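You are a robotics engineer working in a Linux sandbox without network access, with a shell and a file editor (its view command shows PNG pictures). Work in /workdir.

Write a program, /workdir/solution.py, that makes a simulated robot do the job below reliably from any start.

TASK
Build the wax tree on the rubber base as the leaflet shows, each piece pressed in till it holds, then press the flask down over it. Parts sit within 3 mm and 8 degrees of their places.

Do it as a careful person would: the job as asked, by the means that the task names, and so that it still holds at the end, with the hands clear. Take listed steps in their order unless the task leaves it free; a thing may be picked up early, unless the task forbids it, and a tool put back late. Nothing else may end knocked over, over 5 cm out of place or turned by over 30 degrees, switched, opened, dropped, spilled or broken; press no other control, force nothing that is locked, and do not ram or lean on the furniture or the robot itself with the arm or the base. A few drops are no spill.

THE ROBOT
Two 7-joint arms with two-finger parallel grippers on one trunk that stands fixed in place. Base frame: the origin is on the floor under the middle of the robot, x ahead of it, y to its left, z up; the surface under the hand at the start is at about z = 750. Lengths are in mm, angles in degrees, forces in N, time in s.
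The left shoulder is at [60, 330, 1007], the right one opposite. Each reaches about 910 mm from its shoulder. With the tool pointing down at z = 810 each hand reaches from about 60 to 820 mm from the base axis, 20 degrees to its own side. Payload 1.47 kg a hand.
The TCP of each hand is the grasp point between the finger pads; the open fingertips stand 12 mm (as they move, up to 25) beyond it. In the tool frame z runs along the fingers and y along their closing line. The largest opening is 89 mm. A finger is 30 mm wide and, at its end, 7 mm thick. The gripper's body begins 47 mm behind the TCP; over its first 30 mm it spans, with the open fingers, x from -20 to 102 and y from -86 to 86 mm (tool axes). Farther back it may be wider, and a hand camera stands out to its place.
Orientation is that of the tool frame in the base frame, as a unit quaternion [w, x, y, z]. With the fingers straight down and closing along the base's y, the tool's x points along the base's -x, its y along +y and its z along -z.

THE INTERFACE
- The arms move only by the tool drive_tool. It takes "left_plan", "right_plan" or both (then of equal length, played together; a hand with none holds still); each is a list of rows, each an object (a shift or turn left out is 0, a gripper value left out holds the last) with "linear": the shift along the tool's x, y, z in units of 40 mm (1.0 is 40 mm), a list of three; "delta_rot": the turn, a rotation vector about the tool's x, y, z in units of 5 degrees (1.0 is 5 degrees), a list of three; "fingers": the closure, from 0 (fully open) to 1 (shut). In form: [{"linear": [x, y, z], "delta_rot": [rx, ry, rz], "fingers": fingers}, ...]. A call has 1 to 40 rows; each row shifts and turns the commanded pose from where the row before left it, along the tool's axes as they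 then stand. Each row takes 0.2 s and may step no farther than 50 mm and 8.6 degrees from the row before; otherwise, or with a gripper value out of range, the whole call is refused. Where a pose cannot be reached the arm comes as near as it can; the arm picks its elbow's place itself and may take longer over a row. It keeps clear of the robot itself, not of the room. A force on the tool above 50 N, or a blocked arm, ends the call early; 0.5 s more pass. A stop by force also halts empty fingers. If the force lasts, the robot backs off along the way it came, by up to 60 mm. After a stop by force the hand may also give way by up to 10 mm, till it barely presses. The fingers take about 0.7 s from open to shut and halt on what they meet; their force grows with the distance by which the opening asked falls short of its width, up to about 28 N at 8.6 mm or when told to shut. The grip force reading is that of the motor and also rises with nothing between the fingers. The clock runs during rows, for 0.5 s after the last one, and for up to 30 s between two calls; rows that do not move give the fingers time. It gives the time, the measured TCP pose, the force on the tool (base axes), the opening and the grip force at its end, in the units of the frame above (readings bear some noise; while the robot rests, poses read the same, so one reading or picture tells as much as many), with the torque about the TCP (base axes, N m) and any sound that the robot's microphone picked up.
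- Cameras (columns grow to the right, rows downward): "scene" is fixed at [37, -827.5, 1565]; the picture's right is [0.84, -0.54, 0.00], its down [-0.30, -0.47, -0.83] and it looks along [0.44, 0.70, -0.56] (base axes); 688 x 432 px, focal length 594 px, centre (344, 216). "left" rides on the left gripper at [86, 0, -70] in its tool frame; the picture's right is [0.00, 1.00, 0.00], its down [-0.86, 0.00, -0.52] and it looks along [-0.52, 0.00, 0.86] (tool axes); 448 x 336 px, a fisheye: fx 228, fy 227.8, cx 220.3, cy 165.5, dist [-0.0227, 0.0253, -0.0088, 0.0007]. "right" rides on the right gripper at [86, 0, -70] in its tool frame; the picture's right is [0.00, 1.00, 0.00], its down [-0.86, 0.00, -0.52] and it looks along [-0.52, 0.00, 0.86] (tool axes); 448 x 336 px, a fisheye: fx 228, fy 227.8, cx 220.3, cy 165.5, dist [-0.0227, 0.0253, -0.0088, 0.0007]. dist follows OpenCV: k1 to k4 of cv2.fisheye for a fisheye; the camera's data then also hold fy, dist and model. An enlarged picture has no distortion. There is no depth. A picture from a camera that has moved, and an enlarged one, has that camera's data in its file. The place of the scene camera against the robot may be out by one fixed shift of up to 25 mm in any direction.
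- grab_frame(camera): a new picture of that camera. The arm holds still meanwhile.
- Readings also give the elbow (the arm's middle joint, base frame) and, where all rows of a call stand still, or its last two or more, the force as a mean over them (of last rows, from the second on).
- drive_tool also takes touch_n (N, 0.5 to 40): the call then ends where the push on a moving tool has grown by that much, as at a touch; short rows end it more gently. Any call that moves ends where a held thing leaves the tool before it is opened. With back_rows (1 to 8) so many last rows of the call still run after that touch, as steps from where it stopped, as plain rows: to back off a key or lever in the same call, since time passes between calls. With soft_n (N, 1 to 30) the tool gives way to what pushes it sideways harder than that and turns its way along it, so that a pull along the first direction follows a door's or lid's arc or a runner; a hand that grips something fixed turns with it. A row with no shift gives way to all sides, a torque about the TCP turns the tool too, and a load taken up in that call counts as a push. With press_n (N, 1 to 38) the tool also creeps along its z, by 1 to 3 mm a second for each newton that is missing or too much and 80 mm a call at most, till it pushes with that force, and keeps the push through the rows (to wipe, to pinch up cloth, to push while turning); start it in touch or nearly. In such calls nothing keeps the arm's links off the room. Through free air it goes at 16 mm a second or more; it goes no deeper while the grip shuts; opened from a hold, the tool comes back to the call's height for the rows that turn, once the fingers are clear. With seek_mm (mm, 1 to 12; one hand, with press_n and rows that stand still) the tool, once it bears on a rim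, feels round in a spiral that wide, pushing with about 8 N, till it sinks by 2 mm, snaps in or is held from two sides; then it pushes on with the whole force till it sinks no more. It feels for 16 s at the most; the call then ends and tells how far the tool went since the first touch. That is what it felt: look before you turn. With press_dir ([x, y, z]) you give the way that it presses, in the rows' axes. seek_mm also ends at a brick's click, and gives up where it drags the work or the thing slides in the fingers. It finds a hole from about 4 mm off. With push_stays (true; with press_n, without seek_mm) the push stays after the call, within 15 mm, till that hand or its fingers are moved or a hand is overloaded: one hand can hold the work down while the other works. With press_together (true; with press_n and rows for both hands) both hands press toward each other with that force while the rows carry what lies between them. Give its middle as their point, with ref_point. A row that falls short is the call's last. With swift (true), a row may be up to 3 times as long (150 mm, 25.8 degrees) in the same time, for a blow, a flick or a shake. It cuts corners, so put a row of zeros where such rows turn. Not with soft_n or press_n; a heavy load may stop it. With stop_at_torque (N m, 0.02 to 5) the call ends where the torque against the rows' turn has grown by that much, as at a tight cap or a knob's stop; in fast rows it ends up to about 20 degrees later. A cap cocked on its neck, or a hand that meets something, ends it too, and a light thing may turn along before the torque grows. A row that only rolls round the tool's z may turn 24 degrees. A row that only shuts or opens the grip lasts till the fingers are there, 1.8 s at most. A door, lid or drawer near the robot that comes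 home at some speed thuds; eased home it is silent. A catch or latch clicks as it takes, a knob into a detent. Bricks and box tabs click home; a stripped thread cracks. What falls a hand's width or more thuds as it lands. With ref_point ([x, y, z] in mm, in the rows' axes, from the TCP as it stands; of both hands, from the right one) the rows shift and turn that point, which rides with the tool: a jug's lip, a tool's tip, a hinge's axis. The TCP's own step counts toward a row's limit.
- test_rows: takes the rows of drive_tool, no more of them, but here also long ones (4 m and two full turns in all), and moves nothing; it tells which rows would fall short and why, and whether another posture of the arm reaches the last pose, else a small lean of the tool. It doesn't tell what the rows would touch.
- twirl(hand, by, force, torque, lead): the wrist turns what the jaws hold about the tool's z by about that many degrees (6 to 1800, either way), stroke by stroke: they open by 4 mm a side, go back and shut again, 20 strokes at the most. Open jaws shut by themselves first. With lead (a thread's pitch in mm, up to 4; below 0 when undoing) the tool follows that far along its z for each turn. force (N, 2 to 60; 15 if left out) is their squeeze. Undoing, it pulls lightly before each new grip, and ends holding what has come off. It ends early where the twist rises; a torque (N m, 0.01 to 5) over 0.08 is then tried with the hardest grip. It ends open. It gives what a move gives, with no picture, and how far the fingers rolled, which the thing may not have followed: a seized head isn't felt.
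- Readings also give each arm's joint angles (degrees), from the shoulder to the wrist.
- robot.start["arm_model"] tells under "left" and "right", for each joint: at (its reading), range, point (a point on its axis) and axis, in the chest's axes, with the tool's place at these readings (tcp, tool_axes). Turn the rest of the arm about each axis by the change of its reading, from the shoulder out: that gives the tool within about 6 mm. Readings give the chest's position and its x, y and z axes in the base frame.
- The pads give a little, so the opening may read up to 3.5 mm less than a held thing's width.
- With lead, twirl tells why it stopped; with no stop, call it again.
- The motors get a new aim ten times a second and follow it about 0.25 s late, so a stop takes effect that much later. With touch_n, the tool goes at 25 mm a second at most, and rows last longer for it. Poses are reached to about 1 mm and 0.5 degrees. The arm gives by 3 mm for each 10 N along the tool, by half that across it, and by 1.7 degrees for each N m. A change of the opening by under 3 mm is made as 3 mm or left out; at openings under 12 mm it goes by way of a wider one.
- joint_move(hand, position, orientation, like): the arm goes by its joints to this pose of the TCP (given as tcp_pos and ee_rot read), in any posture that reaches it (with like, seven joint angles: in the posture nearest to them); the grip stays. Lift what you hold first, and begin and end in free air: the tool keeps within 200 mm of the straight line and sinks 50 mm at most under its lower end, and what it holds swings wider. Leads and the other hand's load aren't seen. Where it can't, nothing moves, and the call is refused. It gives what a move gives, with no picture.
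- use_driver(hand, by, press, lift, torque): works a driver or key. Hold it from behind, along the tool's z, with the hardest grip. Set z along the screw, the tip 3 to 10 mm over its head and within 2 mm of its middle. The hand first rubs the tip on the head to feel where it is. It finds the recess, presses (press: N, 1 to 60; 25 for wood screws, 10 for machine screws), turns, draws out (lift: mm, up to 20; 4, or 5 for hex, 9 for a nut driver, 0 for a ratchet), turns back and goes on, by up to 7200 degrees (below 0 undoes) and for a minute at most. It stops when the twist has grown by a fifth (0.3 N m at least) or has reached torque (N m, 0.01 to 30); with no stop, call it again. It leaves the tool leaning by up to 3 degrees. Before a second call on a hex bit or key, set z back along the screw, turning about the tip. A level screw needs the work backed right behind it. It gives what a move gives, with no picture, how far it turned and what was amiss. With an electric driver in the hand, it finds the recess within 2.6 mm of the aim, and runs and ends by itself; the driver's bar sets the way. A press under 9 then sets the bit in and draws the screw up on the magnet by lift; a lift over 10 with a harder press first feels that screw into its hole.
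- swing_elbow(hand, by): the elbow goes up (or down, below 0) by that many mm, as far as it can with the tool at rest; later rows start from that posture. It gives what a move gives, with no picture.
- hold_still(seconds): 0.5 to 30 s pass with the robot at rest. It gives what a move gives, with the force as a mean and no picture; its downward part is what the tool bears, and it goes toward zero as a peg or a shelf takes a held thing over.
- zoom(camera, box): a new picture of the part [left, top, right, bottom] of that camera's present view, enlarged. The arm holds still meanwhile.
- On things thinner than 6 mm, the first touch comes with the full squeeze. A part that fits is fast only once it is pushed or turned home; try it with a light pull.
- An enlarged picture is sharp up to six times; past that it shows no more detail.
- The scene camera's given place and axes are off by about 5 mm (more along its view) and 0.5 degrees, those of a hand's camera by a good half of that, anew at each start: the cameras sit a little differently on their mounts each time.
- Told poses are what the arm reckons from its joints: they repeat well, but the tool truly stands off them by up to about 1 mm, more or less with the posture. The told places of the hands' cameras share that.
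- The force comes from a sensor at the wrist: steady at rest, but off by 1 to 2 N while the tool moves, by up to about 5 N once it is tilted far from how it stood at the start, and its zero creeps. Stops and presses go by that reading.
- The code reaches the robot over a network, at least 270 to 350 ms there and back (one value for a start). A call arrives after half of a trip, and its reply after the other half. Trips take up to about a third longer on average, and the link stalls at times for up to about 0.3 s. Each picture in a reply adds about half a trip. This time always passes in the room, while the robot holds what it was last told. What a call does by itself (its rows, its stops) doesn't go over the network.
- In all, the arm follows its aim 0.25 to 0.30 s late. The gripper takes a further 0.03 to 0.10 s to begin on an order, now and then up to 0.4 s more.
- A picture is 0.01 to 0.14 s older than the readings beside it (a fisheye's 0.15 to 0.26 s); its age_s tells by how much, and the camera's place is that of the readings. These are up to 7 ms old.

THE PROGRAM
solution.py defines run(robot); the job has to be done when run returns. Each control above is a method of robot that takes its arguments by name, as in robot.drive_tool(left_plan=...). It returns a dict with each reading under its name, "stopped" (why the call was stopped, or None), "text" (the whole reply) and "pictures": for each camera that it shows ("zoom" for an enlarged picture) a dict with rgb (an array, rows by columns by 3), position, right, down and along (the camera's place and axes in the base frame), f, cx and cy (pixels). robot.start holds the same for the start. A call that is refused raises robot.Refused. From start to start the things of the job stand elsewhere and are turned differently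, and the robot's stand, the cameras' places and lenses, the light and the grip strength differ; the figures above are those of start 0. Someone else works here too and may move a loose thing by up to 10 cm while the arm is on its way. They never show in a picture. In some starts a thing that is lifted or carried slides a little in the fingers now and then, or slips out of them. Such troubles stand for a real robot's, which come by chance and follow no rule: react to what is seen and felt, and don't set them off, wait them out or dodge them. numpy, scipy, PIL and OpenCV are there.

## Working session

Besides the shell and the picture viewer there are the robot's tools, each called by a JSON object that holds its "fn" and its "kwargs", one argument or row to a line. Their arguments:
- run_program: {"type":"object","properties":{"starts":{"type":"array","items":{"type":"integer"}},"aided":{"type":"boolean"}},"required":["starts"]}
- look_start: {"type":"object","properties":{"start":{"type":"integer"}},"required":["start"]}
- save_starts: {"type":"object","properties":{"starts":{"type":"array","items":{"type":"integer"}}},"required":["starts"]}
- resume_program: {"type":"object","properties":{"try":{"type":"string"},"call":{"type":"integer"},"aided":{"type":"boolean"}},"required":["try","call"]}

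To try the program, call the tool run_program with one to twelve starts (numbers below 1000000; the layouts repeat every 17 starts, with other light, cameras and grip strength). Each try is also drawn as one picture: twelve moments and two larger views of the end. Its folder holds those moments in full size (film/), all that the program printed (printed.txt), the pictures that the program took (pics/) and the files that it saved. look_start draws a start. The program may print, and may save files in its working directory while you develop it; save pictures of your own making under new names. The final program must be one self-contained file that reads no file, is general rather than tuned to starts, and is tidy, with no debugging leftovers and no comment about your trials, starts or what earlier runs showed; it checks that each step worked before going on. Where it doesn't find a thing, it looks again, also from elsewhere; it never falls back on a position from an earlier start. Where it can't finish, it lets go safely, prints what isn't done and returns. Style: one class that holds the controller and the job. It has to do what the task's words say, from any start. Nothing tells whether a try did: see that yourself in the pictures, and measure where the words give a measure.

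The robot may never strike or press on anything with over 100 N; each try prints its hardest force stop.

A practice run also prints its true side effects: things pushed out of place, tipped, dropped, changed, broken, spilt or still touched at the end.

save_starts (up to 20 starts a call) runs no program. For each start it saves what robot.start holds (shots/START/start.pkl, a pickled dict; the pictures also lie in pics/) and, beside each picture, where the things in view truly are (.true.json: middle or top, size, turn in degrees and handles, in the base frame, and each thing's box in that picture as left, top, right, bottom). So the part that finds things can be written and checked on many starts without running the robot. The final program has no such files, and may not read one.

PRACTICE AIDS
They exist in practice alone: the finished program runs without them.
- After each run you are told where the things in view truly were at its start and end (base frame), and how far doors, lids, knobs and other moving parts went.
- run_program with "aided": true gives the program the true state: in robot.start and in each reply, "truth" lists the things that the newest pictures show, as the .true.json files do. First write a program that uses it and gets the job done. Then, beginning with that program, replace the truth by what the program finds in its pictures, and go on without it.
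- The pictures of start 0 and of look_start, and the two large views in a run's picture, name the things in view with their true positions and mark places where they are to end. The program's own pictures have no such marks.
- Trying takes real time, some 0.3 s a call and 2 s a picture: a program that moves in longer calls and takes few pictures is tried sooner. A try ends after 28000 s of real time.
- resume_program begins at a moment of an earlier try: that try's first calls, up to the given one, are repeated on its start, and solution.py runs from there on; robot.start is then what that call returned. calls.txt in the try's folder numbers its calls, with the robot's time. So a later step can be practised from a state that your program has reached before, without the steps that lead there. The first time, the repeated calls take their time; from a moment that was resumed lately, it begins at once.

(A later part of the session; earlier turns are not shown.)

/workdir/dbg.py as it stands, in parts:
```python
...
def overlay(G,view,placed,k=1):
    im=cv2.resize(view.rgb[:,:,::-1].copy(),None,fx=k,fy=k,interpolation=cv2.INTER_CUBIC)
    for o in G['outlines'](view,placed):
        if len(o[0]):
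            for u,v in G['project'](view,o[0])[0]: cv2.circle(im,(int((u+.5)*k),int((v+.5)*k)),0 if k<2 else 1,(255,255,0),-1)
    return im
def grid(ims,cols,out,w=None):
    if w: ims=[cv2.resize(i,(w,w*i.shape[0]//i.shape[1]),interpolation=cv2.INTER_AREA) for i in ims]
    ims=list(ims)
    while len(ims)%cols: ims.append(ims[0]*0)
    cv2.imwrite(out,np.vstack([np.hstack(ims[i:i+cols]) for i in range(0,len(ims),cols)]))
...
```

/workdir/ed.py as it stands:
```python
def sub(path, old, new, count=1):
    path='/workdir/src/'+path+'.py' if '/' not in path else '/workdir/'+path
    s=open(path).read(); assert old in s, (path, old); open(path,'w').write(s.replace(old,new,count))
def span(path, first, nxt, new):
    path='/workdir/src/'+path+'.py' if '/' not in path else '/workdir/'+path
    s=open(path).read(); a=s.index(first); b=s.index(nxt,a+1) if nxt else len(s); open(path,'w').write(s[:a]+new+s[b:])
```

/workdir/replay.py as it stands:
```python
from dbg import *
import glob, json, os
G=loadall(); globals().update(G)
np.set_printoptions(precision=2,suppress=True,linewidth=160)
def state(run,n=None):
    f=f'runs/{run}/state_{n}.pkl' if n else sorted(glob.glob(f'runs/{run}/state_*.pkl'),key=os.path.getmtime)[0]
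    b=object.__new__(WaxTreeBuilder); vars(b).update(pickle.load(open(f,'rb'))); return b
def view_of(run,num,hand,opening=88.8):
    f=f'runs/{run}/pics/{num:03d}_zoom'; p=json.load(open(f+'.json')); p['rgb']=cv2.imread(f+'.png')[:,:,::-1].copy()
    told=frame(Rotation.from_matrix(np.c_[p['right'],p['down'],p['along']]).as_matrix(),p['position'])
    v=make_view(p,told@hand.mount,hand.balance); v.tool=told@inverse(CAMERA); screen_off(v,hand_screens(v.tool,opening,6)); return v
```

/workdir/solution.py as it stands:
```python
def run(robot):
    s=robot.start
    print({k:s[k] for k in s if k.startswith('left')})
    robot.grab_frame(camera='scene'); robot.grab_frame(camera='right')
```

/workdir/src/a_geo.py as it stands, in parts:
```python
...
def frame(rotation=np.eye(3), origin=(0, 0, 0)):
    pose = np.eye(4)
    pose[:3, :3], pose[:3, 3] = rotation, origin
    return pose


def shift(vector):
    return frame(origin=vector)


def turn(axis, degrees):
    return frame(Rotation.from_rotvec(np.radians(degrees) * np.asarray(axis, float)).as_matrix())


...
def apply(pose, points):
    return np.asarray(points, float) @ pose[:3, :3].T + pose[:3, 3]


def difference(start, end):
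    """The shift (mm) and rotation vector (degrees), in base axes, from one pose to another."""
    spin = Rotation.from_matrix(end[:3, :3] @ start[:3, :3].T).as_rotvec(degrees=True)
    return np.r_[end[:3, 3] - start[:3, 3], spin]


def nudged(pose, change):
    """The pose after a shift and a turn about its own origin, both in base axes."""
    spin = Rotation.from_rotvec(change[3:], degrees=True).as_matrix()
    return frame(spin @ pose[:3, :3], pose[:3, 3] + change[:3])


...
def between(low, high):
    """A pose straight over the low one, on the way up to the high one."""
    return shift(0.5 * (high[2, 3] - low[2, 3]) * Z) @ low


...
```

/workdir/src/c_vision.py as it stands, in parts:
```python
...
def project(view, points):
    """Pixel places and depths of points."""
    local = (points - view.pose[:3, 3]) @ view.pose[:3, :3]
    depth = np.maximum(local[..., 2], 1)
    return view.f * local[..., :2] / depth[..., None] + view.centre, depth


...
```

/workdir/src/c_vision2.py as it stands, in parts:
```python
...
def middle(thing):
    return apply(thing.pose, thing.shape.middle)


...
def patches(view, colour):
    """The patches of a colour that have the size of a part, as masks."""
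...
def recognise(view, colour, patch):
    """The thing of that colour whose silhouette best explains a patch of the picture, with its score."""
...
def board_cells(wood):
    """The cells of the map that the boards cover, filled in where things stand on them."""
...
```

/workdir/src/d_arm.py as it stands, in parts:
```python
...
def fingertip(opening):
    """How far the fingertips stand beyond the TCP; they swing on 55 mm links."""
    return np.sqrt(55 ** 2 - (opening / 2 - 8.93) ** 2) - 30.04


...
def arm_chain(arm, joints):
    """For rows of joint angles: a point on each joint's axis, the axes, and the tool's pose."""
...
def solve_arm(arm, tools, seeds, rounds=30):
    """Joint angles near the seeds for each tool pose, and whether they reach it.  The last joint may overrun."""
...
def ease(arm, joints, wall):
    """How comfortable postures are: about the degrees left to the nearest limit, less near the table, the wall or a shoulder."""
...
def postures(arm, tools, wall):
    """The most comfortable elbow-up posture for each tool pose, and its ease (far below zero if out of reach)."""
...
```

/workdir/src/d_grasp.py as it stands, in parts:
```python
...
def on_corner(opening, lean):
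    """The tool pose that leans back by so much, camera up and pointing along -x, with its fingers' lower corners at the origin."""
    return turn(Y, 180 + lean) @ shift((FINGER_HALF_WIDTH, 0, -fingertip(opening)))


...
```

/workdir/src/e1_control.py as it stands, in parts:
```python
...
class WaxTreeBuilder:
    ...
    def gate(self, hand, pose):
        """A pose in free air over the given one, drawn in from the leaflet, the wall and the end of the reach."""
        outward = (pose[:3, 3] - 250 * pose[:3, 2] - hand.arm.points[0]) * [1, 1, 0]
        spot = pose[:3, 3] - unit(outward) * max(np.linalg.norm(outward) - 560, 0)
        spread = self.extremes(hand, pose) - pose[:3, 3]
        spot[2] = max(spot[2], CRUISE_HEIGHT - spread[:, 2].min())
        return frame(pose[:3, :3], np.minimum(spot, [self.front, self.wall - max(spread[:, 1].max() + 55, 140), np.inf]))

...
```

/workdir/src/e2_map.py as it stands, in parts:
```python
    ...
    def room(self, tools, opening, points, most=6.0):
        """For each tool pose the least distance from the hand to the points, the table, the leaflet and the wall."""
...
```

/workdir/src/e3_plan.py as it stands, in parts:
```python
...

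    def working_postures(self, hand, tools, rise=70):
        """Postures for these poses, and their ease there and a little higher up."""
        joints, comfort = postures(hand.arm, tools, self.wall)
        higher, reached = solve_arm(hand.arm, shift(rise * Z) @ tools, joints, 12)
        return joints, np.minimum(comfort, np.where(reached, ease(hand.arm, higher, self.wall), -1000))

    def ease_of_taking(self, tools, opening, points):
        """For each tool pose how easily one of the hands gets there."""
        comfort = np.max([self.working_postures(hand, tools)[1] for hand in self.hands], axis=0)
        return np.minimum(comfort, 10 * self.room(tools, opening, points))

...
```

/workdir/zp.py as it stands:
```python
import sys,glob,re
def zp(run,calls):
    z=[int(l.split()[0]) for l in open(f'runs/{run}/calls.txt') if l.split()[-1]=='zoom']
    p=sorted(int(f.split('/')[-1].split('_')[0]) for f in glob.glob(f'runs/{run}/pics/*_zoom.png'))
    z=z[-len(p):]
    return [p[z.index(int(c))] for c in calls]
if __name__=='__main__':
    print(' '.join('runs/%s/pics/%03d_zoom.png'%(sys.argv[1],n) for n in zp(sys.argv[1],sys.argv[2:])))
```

```bash
cd /workdir && cat > /tmp/t.py <<'E'
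from replay import *
import re
def followed(arm, joints, poses):
    path = [np.array(joints, float)]
    for start, end in zip(poses, poses[1:]):
        for pose in (nudged(start, part * difference(start, end)) for part in np.linspace(0, 1, 25)):
            points, axes, now = (a[0] for a in arm_chain(arm, path[-1][None]))
            miss = difference(now, pose)
            slope = np.c_[np.cross(axes, now[:3,3] - points), 250*axes]
            path.append(path[-1] + np.degrees(np.linalg.solve(slope @ slope.T + 10*np.eye(7), slope @ np.r_[miss[:3], 250*np.radians(miss[3:])])))
    return np.array(path)
R=[]
for run in sorted(glob.glob('runs/04[2-6]_*')):
    run=run.split('/')[1]
    S=sorted(int(re.findall(r'state_(\d+)',f)[0]) for f in glob.glob(f'runs/{run}/state_*.pkl'))
    if len(S)<10: continue
    b=state(run,S[1])
    for l in open(f'runs/{run}/log.txt'):
        m=re.search(r'route  (.*?) (left|right) room.*take\[(.*?)\] put\[(.*?)\]',l)
        if not m: continue
        h=b.hands[m[2]=='right']; h.load=None; h.opening=25
        for tag,js in (('take',m[3]),('put',m[4])):
            j=np.array(js.split(),float); T=arm_chain(h.arm,j[None])[2][0]; g=b.gate(h,T)
            jg=solve_arm(h.arm,g[None],[j])[0][0]
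            A=followed(h.arm,jg,[g,between(T,g),T]); B=followed(h.arm,j,[T,between(T,g),g]); C=followed(h.arm,B[-1],[g,between(T,g),T])
            e=lambda P:b.wall-arm_chain(h.arm,P)[0][:,3,1].max()
            lim=lambda P:np.minimum(P-h.arm.limits[:,0],h.arm.limits[:,1]-P).min()
            R.append((e(A),e(B),np.abs(A[-1]-j).max(),np.abs(C[-1]-j).max(),lim(A),lim(B),run,m[1],tag,m[2],np.int32(j)))
N=np.array([r[:6] for r in R]); print(len(R))
for k,n in enumerate('wallA wallB offA offC limA limB'.split()): print(n,np.percentile(N[:,k],[0,0.5,2,10,50,90,98,99.5,100]))
for r in sorted(R,key=lambda r:min(r[0],r[1]))[:8]: print(np.int32(r[:6]),*r[6:])
for r in sorted(R,key=lambda r:min(r[4],r[5]))[:8]: print(np.int32(r[:6]),*r[6:])
E
time PYTHONPATH=.:$PYTHONPATH python3 /tmp/t.py
```

```text
1044
wallA [135.74 167.14 183.65 213.89 286.28 405.01 822.62 900.44 994.16]
wallB [ 126.22  161.69  183.11  212.86  286.28  416.14  827.02  900.41 1028.72]
offA [  0.     0.     0.     0.     0.01   5.07   8.73  26.37 113.27]
offC [ 0.    0.    0.    0.    0.    0.05  0.32  1.54 66.87]
limA [-23.21  -2.44   6.17  16.01  40.    62.55  64.98  65.73  66.08]
limB [-74.22  -2.54   6.97  17.93  40.    62.    65.    65.71  66.08]
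[199 126  27  66   6   2] 046_start45 stem table None grasps take left [  1 -10 -17 165 122   0  51]
[135 140   3   0  20  20] 044_start38 stem seat 1 grasps take left [ 21   6   0 148  84  23  52]
[142 142   0   0  23  24] 044_start38 red tier home 2 grasps take left [ 17   0   0 148   1  31 -44]
[165 148   6   0   6   9] 046_start49 dome table None rough_grasps take left [ -22   45   37   95  -33   51 -137]
[166 149   6   0   7   9] 044_start32 dome table None rough_grasps take left [ -22   44   37   95  -33   51 -137]
[168 160   4   0  30  32] 044_start38 signet home 10 grasps take left [  -1   43   39   75  -27   70 -119]
[165 166   0   0  22  22] 046_start40 signet seat 10 grasps put left [  -8   64    1   62   62  111 -133]
[166 285 113   7  -1   1] 046_start45 stem seat 1 grasps take left [-21   0   0 155 138   8  31]
[331 416   0  42  -2 -74] 046_start48 signet seat 12 grasps take left [34 67  0 44  0 68 -9]
[233 233  36  36 -23  -8] 046_start44 signet seat 14 grasps take left [ 10  68   0  41   0  70 -31]
[812 812   1   1 -12  -9] 046_start42 signet seat 12 grasps take right [  10   69    0   40   -4   66 -128]
[789 788   0   0  -5  -9] 046_start44 signet seat 12 grasps take right [16 66  0 44  0 68 -2]
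[367 337  33   0  -9   6] 046_start45 stem seat 1 grasps take left [  19   42   34  109  -85   14 -113]
[297 288   7   0  -5  -3] 042_start34 signet seat 10 grasps take left [   5   31   43  120  -33   40 -142]
[279 279   0   0   0  -2] 046_start40 band home 7 grasps take left [ 33  63   0  46   0  69 123]
[331 331   0   0   0  -2] 042_start31 signet seat 11 grasps take left [34 66  0 45  0 68  2]
real	1m38.901s
user	1m37.873s
sys	0m0.162s
```

```bash
cd /workdir && cat >> /tmp/t.py <<'E'
b=state('046_start45'); D=[]
for r in R:
    h=b.hands[r[9]=='right']; j=np.array(r[10],float); T=arm_chain(h.arm,j[None])[2]
    hi,ok=solve_arm(h.arm,shift(190*Z)@T,j[None],20); D.append((abs(hi[0,4]-j[4]),ok[0],r))
print(np.percentile([d[0] for d in D],[50,90,95,98,99,100]))
for d in sorted(D,key=lambda d:-d[0])[:14]: print(int(d[0]),d[1],np.int32(d[2][:6]),*d[2][6:])
E
time PYTHONPATH=.:$PYTHONPATH python3 /tmp/t.py | tail -15
```

```text
[  0.    13.52  18.36  25.79  42.78 113.09]
113 True [166 285 113   7  -1   1] 046_start45 stem seat 1 grasps take left [-21   0   0 155 138   8  31]
96 False [311 311   0   0  30  30] 044_start36 dome home 14 grasps take left [  1  43   0  63  14  66 -69]
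85 True [250 283  64   3   0  11] 044_start39 stem seat 1 grasps take left [  24   27  -20  130  -69  -21 -126]
72 False [307 307   0   0  23  23] 044_start36 signet home 9 grasps put left [  0  49   0  58  13  64 -64]
71 False [316 316   0   0  21  21] 044_start36 signet home 11 grasps put left [  3  50   0  57  13  64 -64]
66 False [251 251   0   0  20  20] 046_start44 signet home 11 grasps put left [ 17  51   0  56  12  63 -56]
61 True [367 337  33   0  -9   6] 046_start45 stem seat 1 grasps take left [  19   42   34  109  -85   14 -113]
46 False [243 244   0   0  22  22] 046_start44 signet home 9 grasps put left [ 14  50   0  58  12  63 121]
45 True [135 140   3   0  20  20] 044_start38 stem seat 1 grasps take left [ 21   6   0 148  84  23  52]
45 True [225 223   1   0  24  24] 042_start35 stem seat 1 grasps take left [ 29   9   0 144 -84  22 -55]
43 True [233 269  91   0   2  25] 046_start49 signet seat 13 grasps put left [-31 -49 113 142 -44  53 130]
42 True [266 240  20   0   5  13] 046_start40 stem seat 1 grasps take left [  11   48   35   98  -80   21 -116]
40 True [173 193  13   0  52  54] 044_start38 yellow tier home 8 grasps take left [ 27  30 -28 117  54  17 -14]
34 True [232 232   0   0   4   4] 046_start46 signet seat 11 grasps take left [  -4   15   42  139  -25   28 -123]
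real	1m32.765s
user	1m32.776s
sys	0m0.091s
```

```bash
cd /workdir && cat > /tmp/e.py <<'E'
from ed import *
span('e3_plan','    def working_postures(self','    def ease_of_taking(self','''    def working_postures(self, hand, tools, rise=70):
        """Postures for these poses, and their ease there and a little higher up; less if the wrist flips on the way down."""
        joints, comfort = postures(hand.arm, tools, self.wall)
        higher, reached = solve_arm(hand.arm, shift(rise * Z) @ tools, joints, 12)
        highest, in_reach = solve_arm(hand.arm, shift(190 * Z) @ tools, higher, 12)
        flip = np.abs(highest - joints)[:, 4] * in_reach
        return joints, np.min([comfort, np.where(reached, ease(hand.arm, higher, self.wall), -1000), 35 - flip / 2], axis=0)

''')
E
PYTHONPATH=.:$PYTHONPATH python3 /tmp/e.py; grep -n zoom runs/049_start0/calls.txt | sed -n 11,16p; ls runs/049_start0/state*; cat > /tmp/t.py <<'E'
from replay import *
from zp import zp
run='049_start0'
b=state(run)
z=[int(l.split()[0]) for l in open(f'runs/{run}/calls.txt') if l.split()[-1]=='zoom']
c=max(k for k in z if k<50); ims=[]
for c in (c,min(k for k in z if k>57)):
    v=view_of(run,zp(run,[c])[0],b.hands[0]); 
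    t=max([recognise(v,'pink',p) for p in patches(v,'pink')],key=lambda t:t.score)
    print(c,apply(t.pose,RING_CENTRE*Z),t.pose[:3,0],v.pose[:3,3],v.pose[:3,0])
    im=overlay(G,v,[(t.shape,t.pose)],2)
    for u,w in project(v,MAP[board_cells(b.wood)])[0]: cv2.circle(im,(int(2*u+1),int(2*w+1)),1,(0,0,255),-1)
    T=frame((turn(Z,71-180)@on_corner(12.5,55))[:3,:3],(493.6,-58.6,788.2))
    for side in (1,-1):
        for y in (6.25,12.75):
            pts=apply(T,[(-16,side*y,fingertip(12.5)-10),(-16,side*y,fingertip(12.5)),(-6,side*y,fingertip(12.5))]); print(pts[1])
            cv2.polylines(im,[np.int32(2*project(v,pts)[0]+1)],False,(0,255,0))
    x,y=np.int32(2*project(v,middle(t))[0]); ims.append(im[y-220:y+220,x-220:x+220])
grid(ims,2,'v/m.jpg',700)
E
PYTHONPATH=.:$PYTHONPATH python3 /tmp/t.py
```

```text
42:42 89.2 s zoom
46:46 96.2 s zoom
61:61 136.6 s zoom
67:67 148.8 s zoom
73:73 164.2 s zoom
75:75 167.3 s zoom
runs/049_start0/state_38.pkl
46 [505.61 -51.87 755.65] [-0.17  0.04 -0.99] [ 507.3   -54.77 1069.4 ] [-0.87  0.5  -0.  ]
[503.16 -50.03 760.81]
[509.31 -52.15 760.81]
[491.34 -45.96 760.81]
[485.2  -43.84 760.81]
61 [502.48 -54.79 755.72] [-0.16  0.05 -0.99] [ 462.32 -105.15 1067.7 ] [-0. -1.  0.]
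[503.16 -50.03 760.81]
[509.31 -52.15 760.81]
[491.34 -45.96 760.81]
[485.2  -43.84 760.81]
```

View /workdir/v/m.jpg

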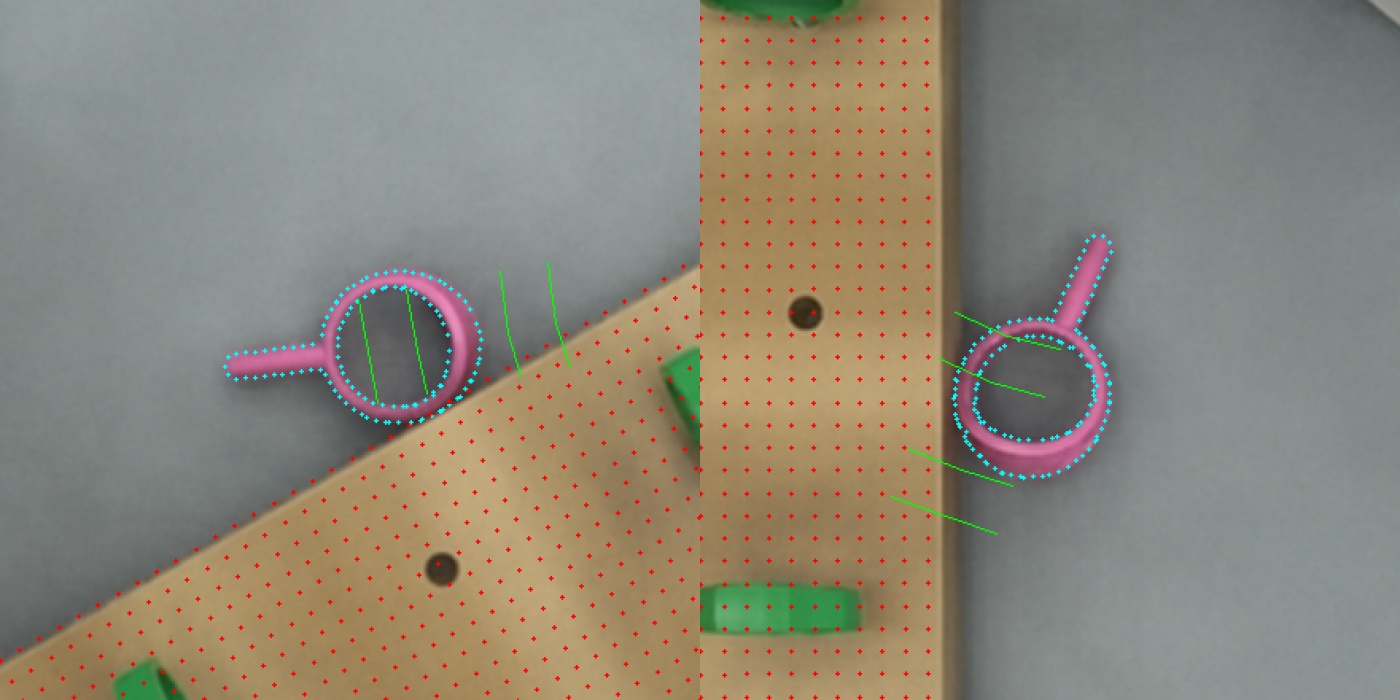

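```bash
cd /workdir && awk '($1>=130 && $1<=144) || ($1>=186 && $1<=195)' runs/049_start0/log2.txt | grep -v zoom | cut -c1-60; awk -F'[][ ]' '($2>=130 && $2<=144) || ($2>=184 && $2<=195)' runs/049_start0/log.txt | grep "fit\|GRIP" | cut -c1-130; grep -h "fit examine" runs/049_start*/log.txt | cut -d'|' -f2 | awk '{printf "%s %s %s %s %s %s %s; ", $1,$4,$5,$6,$7,$8,$9} END {print ""}' | cut -c1-1900
```

```text
131 drive_tool l [388.1, -44.6, 781.7] o27.8 F[-0.6, 0.2, 0.
132 drive_tool l [388.1, -44.6, 778.3] o27.8 F[-0.5, 0.1, 1.
133 drive_tool l [388.1, -44.5, 778.6] o20.4 F[-0.4, 0.5, 1.
134 drive_tool l [387.6, -44.2, 803.2] o20.4 F[-0.3, -0.2, 0
136 drive_tool l [387.0, -44.9, 993.9] o20.4 F[-0.8, -0.1, 0
137 joint_move l [461.9, -134.9, 1030.2] o20.4 F[-0.6, -0.2,
138 joint_move l [468.4, -213.4, 1034.0] o20.4 F[-0.6, 0.3, 
139 joint_move l [476.3, -193.0, 994.3] o20.4 F[-0.5, -0.2, 
140 drive_tool l [477.3, -194.4, 898.5] o20.4 F[-0.5, 0.0, 0
141 drive_tool l [476.1, -193.2, 804.3] o20.4 F[-0.6, -0.1, 
143 drive_tool l [476.6, -194.1, 786.9] o0.0 F[-0.3, -0.1, 0
144 drive_tool l [476.3, -193.9, 778.4] o0.0 F[-0.2, -0.3, 1
186 drive_tool l [684.9, 42.8, 790.2] o27.8 F[-0.8, -0.2, 0.
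188 drive_tool l [694.3, 44.0, 781.6] o27.8 F[-0.7, -0.3, 0.
189 drive_tool l [694.0, 44.1, 778.2] o27.8 F[-0.5, 0.0, 1.1
190 drive_tool l [693.8, 44.0, 778.3] o20.0 F[-0.6, -0.5, 1.
191 drive_tool l [694.1, 43.8, 802.6] o20.0 F[-0.6, -0.5, -0
193 drive_tool l [694.1, 45.5, 994.4] o20.0 F[-0.4, -0.4, -0
194 joint_move l [623.3, 120.2, 992.9] o20.0 F[-0.8, -0.8, -
195 drive_tool l [623.6, 119.9, 899.0] o0.0 F[-0.8, -0.1, 0.
[130 286]   fit sight_thing | m1.00 n302 s302 0.3 -0.1 -1.4 -0.1 -0.3 0.0
[135 295]   fit examine | m1.00 n256 s254 -0.2 0.3 0.1 -0.7 -2.0 0.4
[142 310]   fit examine | m1.00 n253 s252 -0.1 0.3 0.2 -0.5 -2.2 0.4
[185 406]   fit sight_thing | m0.99 n298 s294 1.0 -0.0 -0.7 0.4 3.2 -0.0
[187 410]   fit sight_thing | m0.99 n288 s285 -0.0 -0.1 -1.2 0.3 1.0 -0.0
[192 418]   fit examine | m0.90 n296 s252 -0.4 -0.0 0.2 -0.2 0.3 -0.9
m0.94 -0.2 -0.3 0.1 2.9 1.1 4.4; m1.00 -0.4 0.0 0.3 2.5 0.3 0.6; m1.00 -0.2 0.3 0.1 -0.7 -2.0 0.4; m1.00 -0.1 0.3 0.2 -0.5 -2.2 0.4; m0.90 -0.4 -0.0 0.2 -0.2 0.3 -0.9; m0.93 -0.4 -0.0 0.3 0.3 -3.7 0.9; m0.79 -0.2 0.0 0.3 -0.6 -0.2 -0.6; m0.81 -0.1 0.0 -0.3 0.9 0.0 0.6; m0.78 -0.2 0.0 -0.3 1.2 -0.0 1.0; m0.87 -0.0 -0.3 -0.1 0.2 -1.8 2.8; m0.99 -0.2 0.0 -0.1 1.7 2.1 1.5; m0.99 -0.6 -0.1 0.5 -0.2 -2.3 -0.9; m0.99 -0.6 -0.1 0.6 0.0 -2.2 -0.7; m0.76 0.0 0.2 0.2 -2.4 -0.9 -0.1; m0.83 -0.2 0.2 0.4 -2.0 -0.8 0.0; m0.89 -0.6 -0.1 0.0 -2.2 -0.9 -1.9; m0.89 -0.7 -0.0 0.1 -1.9 -1.8 -1.7; m0.82 -0.4 0.2 0.3 -0.7 -1.2 -1.8; m1.00 -0.2 -0.0 -0.1 0.1 2.0 0.3; m0.83 -0.5 -0.1 0.5 2.6 0.9 2.7; m0.84 -0.4 -0.2 0.6 2.8 0.7 2.8; m0.83 -0.6 0.0 -0.0 -1.1 1.3 -1.0; m0.78 -0.7 0.0 0.1 -0.9 1.0 -1.2; m0.97 0.1 0.2 -0.0 -0.2 -1.7 -0.5; m0.99 0.0 0.2 0.1 -0.2 -1.9 -0.4; m0.86 0.2 0.1 -0.2 0.3 -2.2 0.2; m0.94 -2.2 0.1 -0.5 -0.1 -0.8 -0.4; m0.94 -0.7 0.1 0.5 -0.2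 -1.9 -0.2; m0.88 -0.5 0.1 0.6 -0.2 -2.1 -0.1; m0.85 -0.2 -0.2 0.2 -0.2 -1.7 0.0; m0.83 -0.4 -0.3 0.4 -0.4 -2.4 -0.4; m1.00 0.1 -0.1 0.2 -1.0 -1.2 -1.5; m1.00 0.0 -0.0 0.2 -1.1 -1.4 -1.5; m0.99 0.2 -0.2 -0.4 0.3 -1.6 0.0; m0.95 -0.0 -0.2 -0.3 0.0 -1.4 -0.5; m0.76 0.3 -0.4 -0.3 -1.1 -2.7 1.1; m0.77 0.5 -0.5 -0.7 -0.9 -3.0 1.4; m0.88 -0.3 -0.0 0.2 1.2 0.6 0.4; m0.90 -0.5 0.0 0.4 -0.1 1.0 -0.5; m0.80 -0.2 -0.1 -0.2 -0.5 -0.9 0.1; m1.00 0.2 0.0 -0.5 0.6 2.5 0.8; m0.96 -0.7 -0.4 0.8 2.9 0.3 3.3; m0.93 -0.2 -0.0 0.2 1.7 -0.1 2.0; 
```

```bash
cd /workdir && ls && wc -l src/* && cat mk.sh
```

```text
bad.sh
bak
bench.py
crop.py
dbg.py
defl.py
dev
e1.py
ed.py
findpic.py
fingerfit.py
lay.py
leaf.pkl
lg.sh
log.txt
log2.txt
m3.pkl
maps.pkl
mk.sh
mkmaps.py
mont.py
old_solution_018.py
pic.py
pics
plan_out.txt
plan_out2.txt
pushes.py
pushes2.py
rec.pkl
replay.py
res.sh
runs
sh.sh
shapefit.py
shapefit2.py
shapelib.py
shots
solution.py
src
st.py
start0
t.py
t_board.py
t_edge.py
t_f.py
t_fl.py
t_fl2.py
t_flask.py
t_leaf.py
t_lie.py
t_map.py
t_mount.py
t_plan.py
t_rec.py
t_rec2.py
t_room.py
t_stand.py
t_stem.py
t_stuck.py
t_watch.py
t_zoom.py
v
xlib.py
zp.py
    75 src/a_geo.py
    95 src/b_shapes.py
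   210 src/c_vision.py
   241 src/c_vision2.py
   180 src/d_arm.py
   145 src/d_grasp.py
   178 src/e1_control.py
   172 src/e2_map.py
   212 src/e3_plan.py
   286 src/e4_handle.py
   144 src/e5_job.py
  1938 total
#!/bin/bash
# ./mk.sh [dev file]  -> solution.py
cd /workdir; cat src/*.py "$@" > solution.py
```

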